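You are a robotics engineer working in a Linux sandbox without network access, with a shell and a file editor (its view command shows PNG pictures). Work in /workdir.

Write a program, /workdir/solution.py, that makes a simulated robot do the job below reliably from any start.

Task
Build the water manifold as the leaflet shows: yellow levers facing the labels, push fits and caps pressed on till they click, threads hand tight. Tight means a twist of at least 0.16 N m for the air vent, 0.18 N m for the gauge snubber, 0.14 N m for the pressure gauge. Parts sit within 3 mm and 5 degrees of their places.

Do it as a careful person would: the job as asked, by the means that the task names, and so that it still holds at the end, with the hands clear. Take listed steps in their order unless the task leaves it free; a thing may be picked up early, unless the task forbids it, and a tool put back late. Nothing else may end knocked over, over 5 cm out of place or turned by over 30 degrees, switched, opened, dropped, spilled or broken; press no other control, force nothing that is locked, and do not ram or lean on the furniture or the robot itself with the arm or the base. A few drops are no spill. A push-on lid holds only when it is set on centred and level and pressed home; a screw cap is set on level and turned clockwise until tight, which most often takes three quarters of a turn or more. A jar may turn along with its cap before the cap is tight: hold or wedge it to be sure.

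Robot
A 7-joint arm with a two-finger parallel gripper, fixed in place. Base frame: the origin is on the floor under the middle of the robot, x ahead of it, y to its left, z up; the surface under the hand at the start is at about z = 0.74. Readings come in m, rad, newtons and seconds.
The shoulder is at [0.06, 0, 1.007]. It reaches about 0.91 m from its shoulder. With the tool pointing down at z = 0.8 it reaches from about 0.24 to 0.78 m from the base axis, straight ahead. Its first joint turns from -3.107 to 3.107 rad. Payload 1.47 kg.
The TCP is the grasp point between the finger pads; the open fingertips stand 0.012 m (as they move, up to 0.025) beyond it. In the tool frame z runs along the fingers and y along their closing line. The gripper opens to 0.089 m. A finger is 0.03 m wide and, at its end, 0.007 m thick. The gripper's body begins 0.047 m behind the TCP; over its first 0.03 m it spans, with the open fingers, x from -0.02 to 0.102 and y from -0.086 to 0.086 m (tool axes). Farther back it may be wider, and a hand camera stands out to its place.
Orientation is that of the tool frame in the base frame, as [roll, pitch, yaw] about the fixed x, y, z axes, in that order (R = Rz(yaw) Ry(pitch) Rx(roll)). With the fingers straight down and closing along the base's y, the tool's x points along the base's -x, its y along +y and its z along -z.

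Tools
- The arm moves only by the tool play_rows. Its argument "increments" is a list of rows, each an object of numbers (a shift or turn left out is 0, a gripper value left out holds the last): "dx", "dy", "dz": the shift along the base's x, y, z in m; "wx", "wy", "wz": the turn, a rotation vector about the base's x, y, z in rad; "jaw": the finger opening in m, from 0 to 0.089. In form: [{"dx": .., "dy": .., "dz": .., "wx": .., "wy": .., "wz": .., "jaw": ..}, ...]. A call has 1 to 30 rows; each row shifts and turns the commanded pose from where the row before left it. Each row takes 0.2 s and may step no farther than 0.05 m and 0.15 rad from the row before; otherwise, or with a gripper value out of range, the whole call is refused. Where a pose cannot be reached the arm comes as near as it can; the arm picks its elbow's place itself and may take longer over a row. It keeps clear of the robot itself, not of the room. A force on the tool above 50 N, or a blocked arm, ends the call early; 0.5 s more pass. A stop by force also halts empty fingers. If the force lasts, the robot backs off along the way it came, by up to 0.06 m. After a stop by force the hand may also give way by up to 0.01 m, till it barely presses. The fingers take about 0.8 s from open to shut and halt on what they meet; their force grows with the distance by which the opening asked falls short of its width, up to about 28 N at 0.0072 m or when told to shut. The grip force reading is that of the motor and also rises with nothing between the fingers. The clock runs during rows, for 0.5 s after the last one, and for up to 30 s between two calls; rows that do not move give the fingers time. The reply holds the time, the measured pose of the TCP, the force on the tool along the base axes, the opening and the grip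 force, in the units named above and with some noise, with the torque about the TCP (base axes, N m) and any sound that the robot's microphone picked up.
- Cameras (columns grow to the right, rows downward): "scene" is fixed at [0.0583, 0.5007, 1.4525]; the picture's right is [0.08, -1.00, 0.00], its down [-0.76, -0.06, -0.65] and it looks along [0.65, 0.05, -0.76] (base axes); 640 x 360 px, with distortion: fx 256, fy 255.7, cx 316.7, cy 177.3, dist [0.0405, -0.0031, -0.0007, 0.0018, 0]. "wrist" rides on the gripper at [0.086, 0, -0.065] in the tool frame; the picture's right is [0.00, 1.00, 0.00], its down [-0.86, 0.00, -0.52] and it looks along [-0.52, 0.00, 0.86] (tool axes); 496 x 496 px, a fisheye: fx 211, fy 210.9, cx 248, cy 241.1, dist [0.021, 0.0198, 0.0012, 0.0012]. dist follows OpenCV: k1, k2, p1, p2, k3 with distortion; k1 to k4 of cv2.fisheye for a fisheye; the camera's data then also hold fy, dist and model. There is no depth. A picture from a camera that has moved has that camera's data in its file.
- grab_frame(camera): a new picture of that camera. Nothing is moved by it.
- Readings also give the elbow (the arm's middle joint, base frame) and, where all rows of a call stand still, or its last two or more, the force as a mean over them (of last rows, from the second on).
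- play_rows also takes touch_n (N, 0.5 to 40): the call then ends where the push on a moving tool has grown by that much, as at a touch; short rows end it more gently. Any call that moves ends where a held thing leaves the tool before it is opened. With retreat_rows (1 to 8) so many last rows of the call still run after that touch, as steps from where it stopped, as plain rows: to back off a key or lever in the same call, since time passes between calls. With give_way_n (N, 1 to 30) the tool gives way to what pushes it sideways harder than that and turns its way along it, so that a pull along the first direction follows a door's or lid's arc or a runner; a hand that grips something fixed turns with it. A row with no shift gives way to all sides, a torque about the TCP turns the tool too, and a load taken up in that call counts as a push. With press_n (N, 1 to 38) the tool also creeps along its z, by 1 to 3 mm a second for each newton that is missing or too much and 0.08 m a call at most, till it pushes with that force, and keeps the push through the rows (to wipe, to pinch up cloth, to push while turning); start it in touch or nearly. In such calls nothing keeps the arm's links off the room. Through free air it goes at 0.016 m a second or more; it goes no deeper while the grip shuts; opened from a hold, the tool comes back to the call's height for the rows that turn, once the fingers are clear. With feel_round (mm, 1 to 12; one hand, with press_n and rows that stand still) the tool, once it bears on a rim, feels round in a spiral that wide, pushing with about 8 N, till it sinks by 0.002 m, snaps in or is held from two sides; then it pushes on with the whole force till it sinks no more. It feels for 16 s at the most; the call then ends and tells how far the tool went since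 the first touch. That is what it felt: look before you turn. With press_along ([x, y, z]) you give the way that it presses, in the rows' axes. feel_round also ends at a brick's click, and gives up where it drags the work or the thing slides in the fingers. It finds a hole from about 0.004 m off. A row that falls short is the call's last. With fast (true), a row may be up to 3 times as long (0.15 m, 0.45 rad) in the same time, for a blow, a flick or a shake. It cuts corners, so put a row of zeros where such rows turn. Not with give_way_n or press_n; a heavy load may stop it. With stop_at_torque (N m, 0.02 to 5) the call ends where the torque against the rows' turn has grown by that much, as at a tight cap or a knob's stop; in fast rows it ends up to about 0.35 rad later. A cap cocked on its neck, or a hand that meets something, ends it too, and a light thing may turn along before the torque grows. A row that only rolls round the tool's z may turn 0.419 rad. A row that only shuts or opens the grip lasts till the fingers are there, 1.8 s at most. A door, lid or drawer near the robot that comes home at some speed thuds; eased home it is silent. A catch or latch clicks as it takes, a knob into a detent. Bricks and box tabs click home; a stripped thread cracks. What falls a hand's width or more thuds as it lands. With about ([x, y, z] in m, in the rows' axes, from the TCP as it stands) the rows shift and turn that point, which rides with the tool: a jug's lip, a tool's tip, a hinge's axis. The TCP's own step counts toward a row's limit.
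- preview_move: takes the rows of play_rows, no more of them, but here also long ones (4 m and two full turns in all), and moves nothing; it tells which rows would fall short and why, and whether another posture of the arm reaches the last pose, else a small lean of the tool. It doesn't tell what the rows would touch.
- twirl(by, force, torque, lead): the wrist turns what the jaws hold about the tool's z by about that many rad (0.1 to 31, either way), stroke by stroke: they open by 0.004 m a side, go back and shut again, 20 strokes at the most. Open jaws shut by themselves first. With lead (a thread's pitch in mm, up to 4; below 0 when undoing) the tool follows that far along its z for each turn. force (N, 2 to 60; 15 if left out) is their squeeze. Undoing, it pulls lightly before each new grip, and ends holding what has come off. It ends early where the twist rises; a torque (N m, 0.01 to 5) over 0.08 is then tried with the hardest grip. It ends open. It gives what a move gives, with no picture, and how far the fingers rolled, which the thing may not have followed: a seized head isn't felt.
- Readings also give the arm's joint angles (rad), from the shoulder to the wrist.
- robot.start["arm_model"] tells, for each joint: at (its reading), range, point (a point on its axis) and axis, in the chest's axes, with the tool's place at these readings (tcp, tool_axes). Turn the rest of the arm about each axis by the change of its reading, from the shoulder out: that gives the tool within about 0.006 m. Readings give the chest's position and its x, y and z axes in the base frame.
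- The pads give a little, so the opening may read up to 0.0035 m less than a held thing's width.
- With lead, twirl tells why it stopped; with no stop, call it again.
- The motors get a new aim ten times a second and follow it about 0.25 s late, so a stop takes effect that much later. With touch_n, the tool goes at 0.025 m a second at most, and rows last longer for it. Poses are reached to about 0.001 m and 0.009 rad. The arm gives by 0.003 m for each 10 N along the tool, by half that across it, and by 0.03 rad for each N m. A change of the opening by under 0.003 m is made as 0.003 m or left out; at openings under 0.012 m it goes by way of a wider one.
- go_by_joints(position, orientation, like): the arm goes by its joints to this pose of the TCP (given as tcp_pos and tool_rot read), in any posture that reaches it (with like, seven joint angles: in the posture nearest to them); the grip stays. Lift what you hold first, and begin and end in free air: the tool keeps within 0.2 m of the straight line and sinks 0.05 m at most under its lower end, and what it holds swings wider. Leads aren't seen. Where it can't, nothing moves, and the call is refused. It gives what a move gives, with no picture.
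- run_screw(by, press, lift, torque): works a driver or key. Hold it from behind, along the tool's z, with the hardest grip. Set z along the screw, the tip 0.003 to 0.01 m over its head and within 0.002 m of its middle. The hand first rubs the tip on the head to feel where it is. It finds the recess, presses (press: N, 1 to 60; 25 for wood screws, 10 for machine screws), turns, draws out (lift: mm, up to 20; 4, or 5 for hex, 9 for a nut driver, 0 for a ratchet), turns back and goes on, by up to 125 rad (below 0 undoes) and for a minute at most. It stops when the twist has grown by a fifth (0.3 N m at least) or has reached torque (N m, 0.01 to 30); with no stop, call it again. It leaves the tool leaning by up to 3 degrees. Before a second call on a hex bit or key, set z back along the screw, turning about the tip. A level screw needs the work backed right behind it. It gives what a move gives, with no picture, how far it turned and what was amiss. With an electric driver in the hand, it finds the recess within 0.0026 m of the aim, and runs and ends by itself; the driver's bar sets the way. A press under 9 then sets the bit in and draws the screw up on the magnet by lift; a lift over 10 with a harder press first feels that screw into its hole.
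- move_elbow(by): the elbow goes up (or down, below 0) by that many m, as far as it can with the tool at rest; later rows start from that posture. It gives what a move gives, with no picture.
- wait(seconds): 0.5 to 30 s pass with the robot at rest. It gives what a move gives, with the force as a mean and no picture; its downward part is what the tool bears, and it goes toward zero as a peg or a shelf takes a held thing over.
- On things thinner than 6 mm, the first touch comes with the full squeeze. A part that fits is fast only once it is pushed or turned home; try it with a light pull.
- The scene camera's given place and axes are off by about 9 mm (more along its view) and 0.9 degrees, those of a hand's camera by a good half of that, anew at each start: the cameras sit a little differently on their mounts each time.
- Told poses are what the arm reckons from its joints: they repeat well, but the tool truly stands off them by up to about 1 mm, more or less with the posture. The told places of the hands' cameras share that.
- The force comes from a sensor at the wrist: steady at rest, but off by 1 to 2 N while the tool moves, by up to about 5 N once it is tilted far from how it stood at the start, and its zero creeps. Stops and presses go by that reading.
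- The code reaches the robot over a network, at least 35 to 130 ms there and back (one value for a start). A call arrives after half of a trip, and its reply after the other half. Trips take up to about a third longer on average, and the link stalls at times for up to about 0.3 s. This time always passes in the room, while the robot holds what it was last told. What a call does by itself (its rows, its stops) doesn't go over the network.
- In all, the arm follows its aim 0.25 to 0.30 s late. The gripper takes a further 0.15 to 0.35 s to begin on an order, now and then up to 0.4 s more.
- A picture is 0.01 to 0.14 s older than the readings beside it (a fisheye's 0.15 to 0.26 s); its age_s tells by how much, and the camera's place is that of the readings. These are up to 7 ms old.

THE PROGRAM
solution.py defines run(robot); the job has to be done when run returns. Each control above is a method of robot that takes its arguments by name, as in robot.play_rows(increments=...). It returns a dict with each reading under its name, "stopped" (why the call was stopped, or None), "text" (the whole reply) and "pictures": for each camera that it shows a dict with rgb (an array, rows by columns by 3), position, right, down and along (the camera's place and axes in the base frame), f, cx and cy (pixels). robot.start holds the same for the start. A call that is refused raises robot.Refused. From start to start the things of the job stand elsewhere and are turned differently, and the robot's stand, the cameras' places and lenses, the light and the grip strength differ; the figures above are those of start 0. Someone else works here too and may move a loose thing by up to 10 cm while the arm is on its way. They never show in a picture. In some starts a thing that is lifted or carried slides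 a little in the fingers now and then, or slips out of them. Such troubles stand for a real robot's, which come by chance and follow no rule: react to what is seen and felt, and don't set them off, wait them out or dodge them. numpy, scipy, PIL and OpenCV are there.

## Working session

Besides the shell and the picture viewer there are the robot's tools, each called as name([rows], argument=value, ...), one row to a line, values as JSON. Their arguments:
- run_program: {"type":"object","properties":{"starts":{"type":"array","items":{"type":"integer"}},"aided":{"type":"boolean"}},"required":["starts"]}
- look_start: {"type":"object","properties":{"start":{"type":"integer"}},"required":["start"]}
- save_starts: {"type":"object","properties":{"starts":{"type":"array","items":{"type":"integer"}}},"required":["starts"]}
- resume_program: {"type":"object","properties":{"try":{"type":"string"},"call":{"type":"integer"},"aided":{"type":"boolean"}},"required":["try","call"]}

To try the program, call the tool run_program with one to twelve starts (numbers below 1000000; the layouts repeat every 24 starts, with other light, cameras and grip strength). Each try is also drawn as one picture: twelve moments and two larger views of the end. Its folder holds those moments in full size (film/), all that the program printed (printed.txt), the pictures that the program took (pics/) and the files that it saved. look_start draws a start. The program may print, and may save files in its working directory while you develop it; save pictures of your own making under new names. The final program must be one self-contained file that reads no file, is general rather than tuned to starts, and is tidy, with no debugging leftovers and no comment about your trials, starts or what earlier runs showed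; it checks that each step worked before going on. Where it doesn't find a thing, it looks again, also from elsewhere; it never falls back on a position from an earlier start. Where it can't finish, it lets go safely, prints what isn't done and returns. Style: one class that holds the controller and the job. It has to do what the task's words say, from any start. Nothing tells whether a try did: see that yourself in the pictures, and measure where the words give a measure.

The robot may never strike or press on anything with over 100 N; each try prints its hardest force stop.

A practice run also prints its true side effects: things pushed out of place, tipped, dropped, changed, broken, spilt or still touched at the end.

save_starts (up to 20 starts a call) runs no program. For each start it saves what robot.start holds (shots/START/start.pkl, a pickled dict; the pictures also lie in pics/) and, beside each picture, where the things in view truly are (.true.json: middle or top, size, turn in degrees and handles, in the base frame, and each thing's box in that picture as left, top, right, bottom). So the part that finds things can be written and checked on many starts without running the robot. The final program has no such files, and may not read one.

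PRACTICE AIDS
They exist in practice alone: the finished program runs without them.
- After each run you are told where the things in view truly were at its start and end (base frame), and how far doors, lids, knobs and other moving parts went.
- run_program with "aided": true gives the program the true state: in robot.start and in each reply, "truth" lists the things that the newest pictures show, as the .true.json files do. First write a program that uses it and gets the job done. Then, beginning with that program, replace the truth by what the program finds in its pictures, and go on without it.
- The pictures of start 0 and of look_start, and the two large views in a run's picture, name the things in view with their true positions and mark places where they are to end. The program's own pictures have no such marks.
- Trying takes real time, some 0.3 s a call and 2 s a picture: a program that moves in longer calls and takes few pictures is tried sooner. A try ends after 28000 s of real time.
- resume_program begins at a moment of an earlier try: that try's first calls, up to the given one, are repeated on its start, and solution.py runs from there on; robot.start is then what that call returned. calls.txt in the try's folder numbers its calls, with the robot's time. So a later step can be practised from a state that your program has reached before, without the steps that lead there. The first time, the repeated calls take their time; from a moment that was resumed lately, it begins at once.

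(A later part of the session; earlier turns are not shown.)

```bash
cd /workdir; ls; wc -l src/*; cat build.sh; cat src/a_head.py src/b_geom.py
```

```text
__pycache__
ba.py
ba2.py
base.py
base2.py
build.sh
cal
cam.py
data.py
dev.py
devlog.py
ed.py
fit.py
fit1.py
leaf.npz
meas.py
mock.py
mock2.py
obs.py
pics
rl.py
runs
shots
showlog.py
solution.py
src
src_020
start0
t1.py
t10.py
t11.py
t12.py
t13.py
t14.py
t15.py
t16.py
t17.py
t18.py
t19.py
t2.py
t20.py
t21.py
t22.py
t23.py
t24.py
t25.py
t26.py
t27.py
t28.py
t29.py
t3.py
t30.py
t31.py
t32.py
t4.py
t5.py
t6.py
t7.py
t8.py
t9.py
tr.py
tv.py
v
x0.npy
  142 src/a_head.py
   88 src/b_geom.py
  125 src/c_shapes.py
   68 src/c_tool.py
   21 src/d_class.py
  188 src/e_move.py
  188 src/f_see.py
  151 src/g_parts.py
  147 src/h_plan.py
  350 src/i_job.py
 1468 total
cd /workdir; cat src/*.py > solution.py; [ "$1" = final ] || cat devlog.py >> solution.py; python3 -m py_compile solution.py; wc -l solution.py
"""Builds the water manifold of the leaflet with a seven-joint arm and a wrist camera."""

import contextlib
import functools
import itertools
from types import SimpleNamespace as Record

import cv2
import numpy as np
from scipy.optimize import least_squares
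from scipy.spatial.transform import Rotation

MM = 0.001
DEG = np.pi / 180
UP = np.array([0.0, 0.0, 1.0])
BENCH_HEIGHT = 0.74
WIDE = 0.089
CAMERA = np.array([0.086, 0.0, -0.065])

# The manifold's frame: x from the hot end to the cold end, y away from the labels, z up from the bench.
BENCH = (-0.40, 0.40, -0.38, 0.26)
CELL = 3 * MM
LEAFLET_LEAN = 30 * DEG
PLATE = (0.2, 0.038)
HOT_PORT, COLD_PORT = -0.165, 0.165
STUBS = -0.103 + 0.05 * np.arange(5)
CLAMPS = ((-0.135, (0.8, 0.3)), (-0.076, (0.8, 0.3)), (0.0205, (-0.6, 0.8)), (0.128, (-0.6, 0.8)))

# Round shapes are stacks of drums: radius, lower and upper height. Boxes are two opposite corners.
STUB = MM * np.array([(10.2, 50, 57.5), (7.9, 57.5, 76.5)])
PORT = MM * np.array([(11.4, 50, 58), (7.9, 58, 68.5)])
LEVER = MM * np.array([(-5.5, -22.5, 23), (5.5, -18.5, 58)])
BAR = MM * np.array([(-124, -16, 0), (124, 16, 14)])
BAR_HOLES = 0.05 * np.arange(-2, 3)

# Tints are log brightness, red against green and blue against green, each compared with the bench's wood.
BRASS, STEEL, WHITE = (-0.2, 0.01, -0.23), (0.0, -0.09, 0.16), (0.65, -0.17, 0.27)
GREY, BORE, HOLE = (-0.4, -0.17, 0.29), (-1.3, 0.12, -0.18), (-0.8, -0.1, 0.15)
RED, BLUE = (-0.7, 0.8, 0.03), (-0.6, -0.37, 0.72)
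ORANGE, YELLOW = (0.0, 0.46, -0.38), (-0.1, 0.02, -0.8)
TINT_SPREAD = np.array([0.65, 0.16, 0.2], np.float32)
SURE = 0.08


# The hand's leans in degrees, each with what it costs when ways to do a step are compared.
LEANS = ((25, 0.0), (12, 1.5), (0, 2.5), (38, 3.0))


def make_grip(width, height, lean, cost, ahead=0, centre=(0, 0), flat=False):
    """A way to hold a part, from millimetres and degrees.

    height is where the fingers end above its foot; ahead is how far it sits toward the pads' front edge;
    centre is the middle of the grip in its own frame; a flat grip closes along the part's y only.
    """
    return Record(width=MM * width, height=MM * height, lean=DEG * lean, cost=cost, ahead=MM * ahead,
                  centre=MM * np.array([*centre, 0]), flat=flat)


def round_grips(width, *heights):
    return [make_grip(width, height, lean, cost + 1.2 * k + ahead / 2, ahead)
            for k, height in enumerate(heights) for lean, cost in LEANS
            for ahead in (0, 8) if not ahead or (k == 0 and lean < 20)]


def make_kind(count, drums, rim, tints, grips, foot=0):
    """A kind of part, from millimetres.

    rim is the radius and height of its plainest circle; tints are rings by inner radius, outer radius,
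    height and tint; foot is its height in its rack.
    """
    drums = MM * np.array(drums, float).reshape(-1, 3)
    return Record(count=count, drums=drums, rim=MM * np.array(rim), foot=MM * foot,
                  width=grips[0].width, height=max(drums[:, 2], default=BAR[1, 2]),
                  tints=[(MM * inner, MM * outer, MM * level, tint) for inner, outer, level, tint in tints],
                  grips=sorted(grips, key=lambda grip: grip.cost))


RISER = [(7.9, 0, 72.5), (8.8, 72.5, 79.5), (7.9, 79.5, 85), (7.3, 85, 100), (5.5, 100, 102)]
OVER_LEVER = [make_grip(36, 34, lean, cost + 12, centre=(0, -4.5), flat=True) for lean, cost in LEANS]
ALONG_BAR = [make_grip(32, 3, 0, abs(x) / 30, centre=(x, 0), flat=True) for x in (0, 35, -35, 70, -70, 90, -90, 105, -105)]
KINDS = {
    "gauge snubber": make_kind(1, [(14.4, 0, 24), (7.8, 24, 35.5)], (14.3, 25),
                               [(10, 13, 25, STEEL), (0, 6, 36.4, BRASS)], round_grips(28.6, 4, 11)),
    "pressure gauge": make_kind(1, [(12, 0, 19), (24.5, 19, 33), (23.3, 33, 36)], (24, 38),
                                [(4, 19, 38, WHITE)], round_grips(50, 12, 22)),
    "air vent": make_kind(1, [(12, 0, 18), (18.5, 18, 51.5), (4.5, 51.5, 62.5)], (18.5, 52),
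                          [(7, 16, 52, BRASS)], round_grips(37, 25, 35)),
    "vent cap": make_kind(1, [(8.5, 0, 12.5)], (8.3, 13), [(0, 6, 13, ORANGE)], round_grips(16.6, 3)),
    "valve": make_kind(5, [(13.4, 0, 58.7)], (8, 59),
                       [(9.5, 12.5, 60, WHITE), (0, 6, 60, BORE)], round_grips(27, 34, 43) + OVER_LEVER),
    "red riser": make_kind(2, RISER, (7.5, 102),
                           [(0, 5, 102, BRASS), (0, 4, 44, RED)], round_grips(17, 50, 68), 8),
    "blue riser": make_kind(3, RISER, (7.5, 102),
                            [(0, 5, 102, BRASS), (0, 4, 44, BLUE)], round_grips(17, 50, 68), 8),
    "label bar": make_kind(1, [], (10, 14), [(11.5, 13.5, 14, WHITE), (0, 7, 14, HOLE)], ALONG_BAR),
    "test cap": make_kind(5, [(12.2, 0, 19)], (12.5, 21), [(0, 10, 21, GREY)], round_grips(25, 4, 9)),
}


def make_seat(name, along, entry, home, twist=0.0):
    """Where a part goes: the heights of its foot on entering and when home, and the twist that a thread needs."""
    return Record(name=name, along=along, entry=MM * entry, home=MM * home, twist=twist)


# The leaflet's steps, in order.
SEATS = [
    make_seat("gauge snubber", COLD_PORT, 68.5, 58, 0.18),
    make_seat("pressure gauge", COLD_PORT, 94.5, 84, 0.14),
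    make_seat("air vent", HOT_PORT, 68.5, 59, 0.16),
    make_seat("vent cap", HOT_PORT, 122, 113),
    *(make_seat("valve", along, 76.5, 58) for along in STUBS),
    *(make_seat("red riser", along, 118, 98) for along in STUBS[:2]),
    *(make_seat("blue riser", along, 118, 98) for along in STUBS[2:]),
    make_seat("label bar", STUBS[2], 200, 118),
    *(make_seat("test cap", along, 200, 184.5) for along in STUBS),
]

# The survey's views: the camera's place in the manifold's frame, and the hand's heading and lean in degrees.
SURVEY = [(-0.25, 0.05, 0.27, 30, 34), (-0.13, 0.04, 0.25, -25, 26), (-0.03, 0.0, 0.24, 30, 15),
          (0.09, 0.03, 0.25, -30, 38), (0.21, 0.02, 0.26, 0, 26), (0.27, -0.12, 0.26, -50, 15),
          (0.24, -0.26, 0.25, -60, 32), (0.12, -0.15, 0.25, 0, 8), (0.09, -0.26, 0.25, 60, 30),
          (0.0, -0.12, 0.25, 45, 10), (-0.05, -0.26, 0.25, -60, 32), (-0.13, -0.09, 0.26, -20, 8),
          (-0.17, -0.26, 0.26, 45, 20), (-0.29, -0.22, 0.26, 45, 32), (-0.26, -0.07, 0.26, 0, 10)]

HEADINGS = np.arange(0, 360, 7.5) * DEG
SLACK = 10 * MM
TIGHT = 2.0
PUSH = 33.0
SPARE_TWIST = 0.18
THREAD_LEAD = 1.6 * MM
MOST_TURNS = 5.5
ATTEMPTS = 5
RACK_TOP = 31 * MM

# A part has entered once it is this far below the rim. The spots that it tries, ahead and aside, the likeliest first.
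BITE = 3.2 * MM
PROBES = sorted(((1.7 * MM * (ahead + aside % 2 / 2), 1.5 * MM * aside) for ahead in range(-5, 6) for aside in range(-2, 3)),
                key=lambda spot: np.hypot(spot[0], 1.8 * spot[1]))[:25]


class Trouble(Exception):
    """A step can't be done as planned."""


def turn(angle):
    """The rotation about the vertical."""
    c, s = np.cos(angle), np.sin(angle)
    return np.array([[c, -s, 0.0], [s, c, 0.0], [0.0, 0.0, 1.0]])


def rotation(vector):
    return Rotation.from_rotvec(vector).as_matrix()


def rotation_vector(matrix):
    return Rotation.from_matrix(matrix).as_rotvec()


def heading_of(matrix):
    """The direction of a frame's x axis, seen from above."""
    return np.arctan2(matrix[1, 0], matrix[0, 0])


def wrap(angle):
    return (angle + np.pi) % (2 * np.pi) - np.pi


def unit(vectors):
    return vectors / (np.linalg.norm(vectors, axis=-1, keepdims=True) + 1e-12)


def project(view, points):
    """The pixels at which a view shows points of the base frame."""
    x, y, z = np.moveaxis((points - view.eye) @ view.axes.T, -1, 0)
    lens, k = view.lens, view.lens["dist"]
    if lens["model"] == "fisheye":
        r = np.hypot(x, y) + 1e-9
        t = np.arctan2(r, z)
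        scale = t * np.polyval([k[3], k[2], k[1], k[0], 1.0], t * t) / r
    else:
        z = np.maximum(z, 0.3 * np.hypot(x, y) + 1e-6)
        scale = np.polyval([k[4], k[1], k[0], 1.0], (x * x + y * y) / z**2) / z
    return np.stack([x * scale * lens["f"] + lens["cx"], y * scale * lens["fy"] + lens["cy"]], -1)


def fisheye_rays(lens, pixels):
    """The directions of pixels in the axes of a fisheye camera."""
    xy = (pixels - [lens["cx"], lens["cy"]]) / [lens["f"], lens["fy"]]
    angles = np.linspace(0.0, 1.5, 600)
    radii = angles * np.polyval([*lens["dist"][3::-1], 1.0], angles**2)
    t = np.interp(np.linalg.norm(xy, axis=-1), radii, angles)[..., None]
    return np.concatenate([unit(xy) * np.sin(t), np.cos(t)], -1)


def sample(image, pixels):
    """The values of an image at pixels given as rows by columns by 2; zero outside it."""
    return cv2.remap(image, pixels.astype(np.float32), None, cv2.INTER_LINEAR)


def blur(image, sigma):
    return cv2.GaussianBlur(image, (0, 0), sigma)


def tones(rgb):
    """Log brightness, red against green and blue against green."""
    r, g, b = np.moveaxis(np.log(rgb.astype(np.float32) + 10), -1, 0)
    return np.stack([(r + g + b) / 3, r - g, b - g], -1)


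def resemblance(tints, tint):
    """How like a tint some tints are, from 0 to 1, allowing for shade."""
    misfit = (tints - np.float32(tint)) / TINT_SPREAD
    misfit[..., 0] = np.maximum(misfit[..., 0], misfit[..., 0] / -1.6)
    return 1 / (1 + (misfit**2).sum(-1))


def median_where(values, valid):
    """The median over the first axis of the valid values."""
    ordered = np.sort(np.where(valid[..., None], values, np.float32(9)), 0)
    count = valid.sum(0)[None, ..., None]
    return sum(np.take_along_axis(ordered, np.maximum(count - k, 0) // 2, 0)[0] for k in (0, 1)) / 2


def edge_tensor(rgb):
    """Per pixel, the products of the x and y slopes of brightness and colour."""
    r, g, b = np.moveaxis(blur(rgb.astype(np.float32), 0.7), -1, 0)
    grey = (r + g + b) / 3
    dy, dx = np.gradient(np.dstack([grey, 1.5 * (r - g), 1.5 * (b - g)]), axis=(0, 1))
    tensor = np.dstack([(dx * dx).sum(2), 2 * (dx * dy).sum(2), (dy * dy).sum(2)])
    return tensor / (blur(grey, 5)[..., None] + 15) ** 2
```

```bash
cd /workdir; cat src/c_shapes.py src/c_tool.py src/d_class.py src/e_move.py
```

```text
def drum_outline(drums, eye, step=1.5 * MM):
    """Points and tangents of the edges that a stack of coaxial drums shows to an eye."""
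    toward = np.arctan2(eye[1], eye[0])
    points, tangents = [], []
    for radius, low, high in drums:
        angles = toward + np.linspace(0, 2 * np.pi, int(2 * np.pi * radius / step), endpoint=False)
        ring = np.c_[np.cos(angles), np.sin(angles), 0 * angles]
        for height in (low, high):
            points.append(radius * ring + height * UP)
            tangents.append(np.cross(UP, ring))
        heights = np.arange(low + step / 2, high, step)[:, None]
        for side in (-1, 1):
            angle = toward + side * np.arccos(min(1.0, radius / (np.hypot(*eye[:2]) + 1e-9)))
            points.append(radius * turn(angle)[:, 0] + heights * UP)
            tangents.append(np.ones_like(heights) * UP)
    points, tangents = np.vstack(points), np.vstack(tangents)
    seen = ~hidden_by_drums(points, eye, drums)
    return points[seen], tangents[seen]


def box_outline(corners, eye, step=1.5 * MM):
    """Points and tangents of the edges that a box shows to an eye."""
    points, tangents = [], []
    for axis, sides in itertools.product(range(3), itertools.product((0, 1), repeat=2)):
        others = np.delete(np.arange(3), axis)
        if any((eye[k] > corners[side, k]) == side for k, side in zip(others, sides)):
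            for value in np.arange(corners[0, axis] + step / 2, corners[1, axis], step):
                points.append(np.insert(corners[sides, others], axis, value))
                tangents.append(np.eye(3)[axis])
    return np.array(points), np.array(tangents)


def circle(radius, height, along=0.0, count=32):
    """Points and tangents of a level circle."""
    angles = np.linspace(0, 2 * np.pi, count, endpoint=False)
    ring = np.c_[np.cos(angles), np.sin(angles), 0 * angles]
    return radius * ring + [along, 0, height], np.cross(UP, ring)


def part_outline(part, view, lever=False):
    """The view with the points and tangents of the edges that a part, or a valve's lever, shows in it."""
    kind, eye = KINDS[part.name], (view.eye - part.pos) @ part.rot
    if lever:
        points, tangents = box_outline(LEVER, eye, 0.7 * MM)
        seen = ~hidden_by_drums(points, eye, kind.drums)
        pieces = [(points[seen], tangents[seen])]
    elif part.name == "label bar":
        pieces = [box_outline(BAR, eye, 4 * MM)] + [circle(*kind.rim, along) for along in BAR_HOLES]
    else:
        pieces = [drum_outline(kind.drums, eye)] + [circle(*kind.rim)] * (part.name == "valve")
    points, tangents = map(np.vstack, zip(*pieces))
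    return view, part.pos + points @ part.rot.T, tangents @ part.rot.T


def hidden_by_drums(points, eye, drums):
    sight = points[:, None] + unit(eye - points)[:, None] * np.geomspace(0.8 * MM, 0.08, 16)[:, None]
    radius, height = np.hypot(sight[..., :1], sight[..., 1:2]), sight[..., 2:]
    return ((radius < drums[:, 0] - 0.2 * MM) & (height > drums[:, 1] - 1e-5) & (height < drums[:, 2])).any((1, 2))


def fit_outline(sights, moves, levels=3):
    """Search the mix of small moves that best lays an outline on the edges in some views.

    sights holds (view, points, tangents); moves(points) gives the points' greatest shift by each move.
    Returns the share of each move, and by how much the edges there run along the outline rather than across.
    """
    def strength(trials, turned=False):
        total = 0.0
        for view, pixels, slopes, (x, y) in prepared:
            weights = np.float32([x * x, x * y, y * y] if turned else [y * y, -x * y, x * x])
            tensor = sample(view.edges, pixels + np.tensordot(trials, slopes, 1))
            slope = np.sqrt(np.maximum(np.einsum("tpk,kp->tp", tensor, weights), 0))
            total = total + (slope / (slope + 0.15)).sum(1)
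        return total / sum(len(pixels) for _, pixels, _, _ in prepared)

    prepared, span, best = [], 1.0, np.zeros(len(moves(np.zeros((1, 3)))))
    for view, points, tangents in sights:
        pixels = project(view, points)
        clear = sample(view.mask, pixels[None])[0] > 0.99 if len(points) else []
        if np.any(clear):
            points, tangents, pixels = points[clear], tangents[clear], pixels[clear]
            slopes = [(project(view, points + 0.1 * move) - pixels) / 0.1 for move in moves(points)]
            prepared.append((view, pixels, np.array(slopes), unit(project(view, points + 1e-5 * tangents) - pixels).T))
    if not prepared:
        return best, 0.0
    count = {1: 25, 2: 17, 3: 11}.get(len(best), 7)
    for _ in range(levels):
        trials = best + span * np.array(list(itertools.product(np.linspace(-1, 1, count), repeat=len(best))))
        best, span = trials[strength(trials).argmax()], span * 2.5 / (count - 1)
    return best, float((strength(best[None]) - strength(best[None], turned=True))[0])


def peak_offset(surface):
    """Where a correlation surface peaks, from its middle; None if it has no clear peak."""
    _, top, _, (x, y) = cv2.minMaxLoc(surface)
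    if top < 0.8 or min(x, y) == 0 or max(x, y) == len(surface) - 1:
        return None
    w = surface[y - 1:y + 2, x - 1:x + 2]
    mixed = (w[2, 2] + w[0, 0] - w[0, 2] - w[2, 0]) / 4
    bend = -np.array([[w[1, 2] + w[1, 0] - 2 * top, mixed], [mixed, w[2, 1] + w[0, 1] - 2 * top]])
    if np.linalg.eigvalsh(bend)[0] < 0.02:
        return None
    return np.linalg.solve(bend, [(w[1, 2] - w[1, 0]) / 2, (w[2, 1] - w[0, 1]) / 2]) + [x, y] - len(surface) // 2


def posts_of(part):
    """A part as an obstacle: upright posts, each by x, y, radius and the height of its top."""
    kind = KINDS[part.name]
    if part.name == "label bar":
        posts = [(x, y, BAR[1, 2], 9 * MM) for x in np.linspace(-0.117, 0.117, 25) for y in (-8 * MM, 8 * MM)]
    else:
        posts = [(0, 0, high, radius) for radius, _, high in kind.drums]
    if part.name == "valve":
        posts += [(x, -20.5 * MM, LEVER[1, 2], 2.5 * MM) for x in (-3.5 * MM, 0, 3.5 * MM)]
    posts = np.array(posts)
    x, y, top = (part.pos + posts[:, :3] @ part.rot.T).T
    return np.c_[x, y, posts[:, 3], top]


def gap_between(first, second):
    """The least level distance between two sets of posts."""
    distances = np.linalg.norm(first[:, None, :2] - second[:, :2], axis=2)
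    return (distances - first[:, 2:3] - second[:, 2]).min()


def hand(heading, lean):
    """The tool's rotation: the camera's side faces the heading, and the fingers lean that way."""
    return rotation(np.multiply.outer(heading, UP)) @ rotation([0, -lean, 0]) @ np.diag([1.0, -1.0, -1.0])


def hand_heading(rot):
    return np.arctan2(rot[..., 0, 1], -rot[..., 1, 1])


def fingertip(gap):
    """How far the fingers reach beyond the TCP."""
    return MM * np.interp(gap / MM, [0, 25, 40, 60, 89], [24.5, 25.4, 24.3, 21.2, 12.3])


@functools.cache
def hand_points(narrow, wide):
    """Points on the hand's underside and flanks, in the tool frame, as the fingers move between two gaps."""
    inner, outer, tip = narrow / 2 / MM, wide / 2 / MM, fingertip(narrow) / MM
    links = 50 + 0.8 * outer
    boxes = [(-15, 15, inner, outer + 7, tip - 18, tip, 5), (-15, 15, inner, outer + 13, -15, tip - 18, 6),
             (-15, 15, outer + 13, outer + 22, -25, -15, 8), (-12, 12, outer + 22, (outer + 22 + links) / 2, -45, -34, 9),
             (-10, 10, 50, links, -75, -45, 10), (-20, 28, 0, 50, -80, -46, 12), (-31, 35, 0, 50, -130, -80, 16),
             (-53, -31, 0, 16, -115, -80, 12), (35, 68, 0, 7, -115, -85, 12), (68, 108, 0, 18, -95, -55, 12),
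             (-42, 42, 0, 42, -260, -130, 21)]
    points = []
    for *limits, step in boxes:
        x, y, z = np.meshgrid(*(np.linspace(low, high, int(np.ceil((high - low) / step)) + 1)
                                for low, high in zip(limits[::2], limits[1::2])))
        shell = (z == z.max()) | (x == x.min()) | (x == x.max())
        points += [np.c_[x[shell], side * y[shell], z[shell]] for side in (-1, 1)]
    return MM * np.vstack(points)


def part_points(name):
    """Points round a part's lower edges, in its own frame."""
    if name == "label bar":
        return np.array([(x, y, 0) for x in np.linspace(*BAR[:, 0], 21) for y in BAR[:, 1]])
    points = [circle(radius, low, count=12)[0] for radius, low, _ in KINDS[name].drums]
    return np.vstack(points + [LEVER[0] * [(1, 1, 1), (-1, 1, 1)]] * (name == "valve"))


def clearance(points, posts, enough=0.02):
    """For each set of points, how near it gets to the posts on coming straight down."""
    room = np.full(len(points), enough)
    posts = posts[((posts[:, :2] + posts[:, 2:3] + enough > points[..., :2].min((0, 1)))
                   & (posts[:, :2] - posts[:, 2:3] - enough < points[..., :2].max((0, 1)))).all(1)]
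    x, y, z = np.float32(np.moveaxis(points[:, np.argsort(points[..., 2].min(0))], -1, 0))
    for post_x, post_y, radius, top in np.float32(posts):
        n = np.searchsorted(z.min(0), top + enough)
        aside = np.sqrt((x[:, :n] - post_x) ** 2 + (y[:, :n] - post_y) ** 2) - radius
        room = np.minimum(room, np.maximum(aside, z[:, :n] - top).min(1, initial=enough))
    return room


def lift_needed(points, posts, margin=0.018):
    """How far some points have to rise to pass over the posts."""
    near = np.linalg.norm(points[:, None, :2] - posts[:, :2], axis=2) < posts[:, 2] + margin
    return (posts[:, 3] + margin - points[:, 2:])[near].max(initial=-1.0)


def tcp_at(part, grip, rot):
    """Where the TCP is when the hand, turned to rot, has a grip on a part."""
    tip = fingertip(grip.width)
    back = (tip - 12 * MM) * np.sin(grip.lean) + grip.ahead
    height = grip.height + tip * np.cos(grip.lean) + 14.5 * MM * np.sin(grip.lean)
    return part.pos + part.rot @ grip.centre + rot @ (np.array([-back, 0, height]) @ hand(0.0, grip.lean))


class Fitter:
    """The controller and the job."""

    def __init__(self, robot):
        self.robot, self.reply = robot, robot.start
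        self.pos, self.rot = self.measured()
        self.jaw, self.tare, self.clicked, self.fast = WIDE, np.zeros(3), False, False
        model, chest = robot.start["arm_model"], np.array(robot.start["chest position"])
        self.arm = Record(at=np.array(model["at"]), points=chest + model["point"], axes=unit(np.array(model["axis"])),
                          tcp=chest + model["tcp"], rot=np.transpose(model["tool_axes"]),
                          limits=np.array(model["range"]) + [0.1, -0.1])
        self.arm.limits[3] = 0.68, 3.02
        self.shoulder = self.arm.points[1]
        self.mount = np.zeros(6)
        self.origin, self.yaw = np.array([0.0, 0.0, BENCH_HEIGHT]), 0.0
        self.wood, self.chart = 0.0, None
        self.fixtures = np.array([[0.0, 0.0, 2.0, BENCH_HEIGHT + 0.11]])
        self.clutter = np.zeros((0, 4))
        self.loose, self.fitted, self.held = [], [], None

    # ---- Moving ----

    def measured(self):
        return np.array(self.reply["tcp_pos"]), Rotation.from_euler("xyz", self.reply["tool_rot"]).as_matrix()

    def load(self):
        """The force on the tool since it was last tared."""
        return np.array(self.reply["ft_force"]) - self.tare

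    def note(self, reply):
        self.reply = reply
        self.clicked |= any(line.startswith("heard") and ("snap" in line or "click" in line)
                            for line in reply["text"].splitlines())
        if self.held and self.jaw == 0 and reply["finger_gap"] < self.held.grip.width - 5 * MM:
            name, self.held = self.held.part.name, None
            raise Trouble(f"the {name} isn't between the fingers")

    def play(self, steps, jaw=None, **options):
        """Run through steps, each a pose or a finger gap; return whether a touch or a twist ended them."""
        for first in range(0, len(steps), 30):
            rows, start = [], self.pos
            for step in steps[first:first + 30]:
                if np.isscalar(step):
                    rows.append({"jaw": float(step)})
                    continue
                shift, twist = np.round(step[0] - self.pos, 4), np.round(rotation_vector(step[1] @ self.rot.T), 4)
                self.pos, self.rot = self.pos + shift, rotation(twist) @ self.rot
                rows.append(dict(zip(("dx", "dy", "dz", "wx", "wy", "wz"), map(float, [*shift, *twist]))))
            if jaw is not None and first == 0:
                rows[0]["jaw"] = float(jaw)
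            self.jaw = [self.jaw, *(row["jaw"] for row in rows if "jaw" in row)][-1]
            self.reply = self.robot.play_rows(increments=rows, **options)
            text, (pos, rot) = self.reply["text"], self.measured()
            if self.reply["stopped"] and "row's line" in text:
                way = unit(self.pos - start)
                self.pos = start + way * (way @ (pos - start))
            elif self.reply["stopped"] or "press_n" in options or "now the measured" in text or "short" in text:
                self.pos, self.rot = pos, rot
            self.note(self.reply)
            if self.reply["stopped"] and not options:
                raise Trouble(f"the arm was stopped: {self.reply['stopped']}")
            if self.reply["stopped"]:
                return True
        return False

    def line(self, pos, rot=None, step=0.04):
        """The poses on the straight way from the commanded pose to another."""
        twist = np.zeros(3) if rot is None else rotation_vector(rot @ self.rot.T)
        count = int(max(np.linalg.norm(pos - self.pos) / step, np.linalg.norm(twist) / 0.13)) + 1
        return [(self.pos + share * (pos - self.pos), rotation(share * twist) @ self.rot)
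                for share in np.arange(1, count + 1) / count]

    def shift(self, by, **options):
        return self.play(self.line(self.pos + by), **options)

    def settle(self, pos, offset=np.zeros(3)):
        """Bring a point of the tool exactly over a place."""
        for _ in range(4):
            tcp, rot = self.measured()
            error = (pos - tcp - rot @ offset) * [1, 1, 0]
            if np.linalg.norm(error) < 0.55 * MM:
                break
            self.shift(0.7 * error)

    def postures(self, pos, rot):
        """Joint angles with the elbow up for tool poses, and whether each pose is in easy reach."""
        arm, azimuth = self.arm, self.polar(pos)[1]
        angles = np.tile([0, 0.3, 0, 1.5, 0, 1.2, 0], (len(pos), 1))
        angles[:, 0], angles[:, 6] = azimuth, wrap(azimuth - hand_heading(rot))
        for _ in range(20):
            frame, origin, points, axes = np.eye(3)[None], np.zeros((len(pos), 3)), [], []
            for point, axis, angle in zip(arm.points, arm.axes, (angles - arm.at).T):
                points.append(origin + frame @ point)
                frame = frame @ rotation(np.outer(angle, axis))
                origin = points[-1] - frame @ point
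                axes.append(frame @ axis)
            tcp, axes = origin + frame @ arm.tcp, np.array(axes)
            error = np.c_[pos - tcp, 0.3 * rotation_vector(rot @ (frame @ arm.rot).transpose(0, 2, 1))]
            slopes = np.dstack([np.cross(axes, tcp - np.array(points)), 0.3 * axes]).transpose(1, 0, 2)
            slopes[:, 2] = 0
            change = slopes @ np.linalg.solve(slopes.transpose(0, 2, 1) @ slopes + 3e-4 * np.eye(6), error[..., None])
            angles = np.clip(angles + np.clip(change[..., 0], -0.4, 0.4), *arm.limits.T)
        return angles, (np.linalg.norm(error, axis=1) < 0.5 * MM) & (self.polar(pos)[0] > 0.2)

    def polar(self, pos):
        """The distance and direction of places from the shoulder, seen from above."""
        x, y, _ = (pos - self.shoulder).T
        return np.hypot(x, y), np.arctan2(y, x)

    def obstacles(self, *others):
        """The posts of all that stands on the bench, leaving out some parts."""
        parts = [part for part in self.loose + self.fitted if not any(part is other for other in others)]
        return np.vstack([self.fixtures, self.clutter, *map(posts_of, parts)])

    def clear_height(self, pos, rot, jaw):
        """The lowest height of the TCP at which the hand, and what it holds, passes over everything."""
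        if self.held:
            width = self.held.grip.width
            points = np.vstack([hand_points(width, width),
                                self.held.offset + part_points(self.held.part.name) @ self.held.twist.T])
        else:
            points = hand_points(jaw, jaw)
        points = pos + points @ rot.T
        return pos[2] + max(lift_needed(points, self.obstacles()), self.origin[2] + 0.072 - points[:, 2].min())

    def route(self, pos, rot, jaw, hub=None):
        """Poses that rise, swing over the obstacles and come down at a goal, if need be by way of a hub's radius."""
        def describe(pos, rot):
            radius, azimuth = self.polar(pos)
            heading = hand_heading(rot)
            return np.r_[radius, azimuth, wrap(heading - azimuth), rotation_vector(turn(-heading) @ rot @ hand(0.0, 0.0).T)]

        def pose(radius, azimuth, heading, *tilt):
            return (self.shoulder + radius * turn(azimuth)[:, 0],
                    turn(azimuth + heading) @ rotation(np.array(tilt)) @ hand(0.0, 0.0))

        stops = [describe(self.pos, self.rot), describe(pos, rot)]
        stops[1:1] = [np.r_[hub, stop[1:]] for stop in stops if hub]
        poses = []
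        for start, end in itertools.pairwise(stops):
            change = end - start
            count = int(max(np.hypot(change[0], change[1] * max(start[0], end[0])) / 0.036,
                            np.linalg.norm([change[1] + change[2], *change[3:]]) / 0.135)) + 1
            poses += [pose(*(start + change * k / count)) for k in range(bool(poses), count + 1)]
        needed = np.array([self.clear_height(*pose, jaw) for pose in poses])
        needed = np.max([needed, np.r_[needed[1:], pos[2]], np.r_[self.pos[2], needed[:-1]]], 0)
        heights = np.minimum(np.maximum.accumulate(needed), np.maximum.accumulate(needed[::-1])[::-1])
        order = np.arange(len(poses))
        heights = (heights - 0.03 * abs(order[:, None] - order)).max(1)

        def upright(pos, rot, start, end):
            return [(np.r_[pos[:2], z], rot) for z in np.linspace(start, end, int(abs(end - start) / 0.04) + 2)[1:]]

        return (upright(self.pos, self.rot, self.pos[2], heights[0])
                + [(np.r_[place[:2], z], way) for (place, way), z in zip(poses, heights)]
                + [(np.r_[pos[:2], heights[-1]], rot)] + upright(pos, rot, heights[-1], pos[2]))

    def travel(self, pos, rot, jaw=None):
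        """Go to a pose over all obstacles; the fingers take a new gap once they are up."""
        self.straighten()
        for hub in (None, 0.5):
            poses = self.route(pos, rot, self.jaw if jaw is None else max(jaw, self.jaw), hub)
            angles, reached = self.postures(*map(np.array, zip(*poses)))
            if reached[np.argmax(reached):].all():
                break
        if jaw is not None and jaw != self.jaw:
            risen = next(k for k, (a, b) in enumerate(itertools.pairwise(poses)) if b[0][2] < a[0][2] + 1e-6)
            if poses[risen][0][2] > self.pos[2] + 2 * MM:
                self.play(poses[:risen + 1])
            poses = poses[risen + 1:]
        self.play(poses, jaw)
        for _ in range(2):
            tcp, tool = self.measured()
            if np.linalg.norm(tcp - pos) < 2 * MM and np.linalg.norm(rotation_vector(tool @ rot.T)) < 0.014:
                return
            self.pos, self.rot = tcp, tool
            self.play(self.line(pos, rot))
        if np.linalg.norm(self.measured()[0] - pos) > 4 * MM:
            raise Trouble("the arm doesn't get to its goal")

    def straighten(self):
        """Bring the arm back to its elbow-up posture if it has drifted far from it."""
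        for radius in (0.45, 0.38, 0.55):
            if abs(self.reply["joint angles"][2]) < (1.6 if self.held else 1.15):
                return
            azimuth = self.polar(self.pos)[1]
            pos, rot = self.shoulder + radius * turn(azimuth)[:, 0] + 0.07 * UP, hand(azimuth, 0.0)
            self.play(self.route(pos, rot, self.jaw))
            with contextlib.suppress(self.robot.Refused):
                self.note(self.robot.move_elbow(by=0.3))
            with contextlib.suppress(self.robot.Refused):
                self.note(self.robot.go_by_joints(
                    position=pos.tolist(), orientation=Rotation.from_matrix(rot).as_euler("xyz").tolist(),
                    like=self.postures(pos[None], rot[None])[0][0].tolist()))
            self.pos, self.rot = self.measured()

    def ease(self):
        """Take the load off the tool."""
        self.play(self.line(*self.measured()))
        for _ in range(4):
            if np.linalg.norm(self.load()) < 4:
                break
            self.shift(MM * self.load() * [0.15, 0.15, 0.5])

    def let_go(self):
        width, self.held = self.reply["finger_gap"], None
        self.play([min(WIDE, width + SLACK)])
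```

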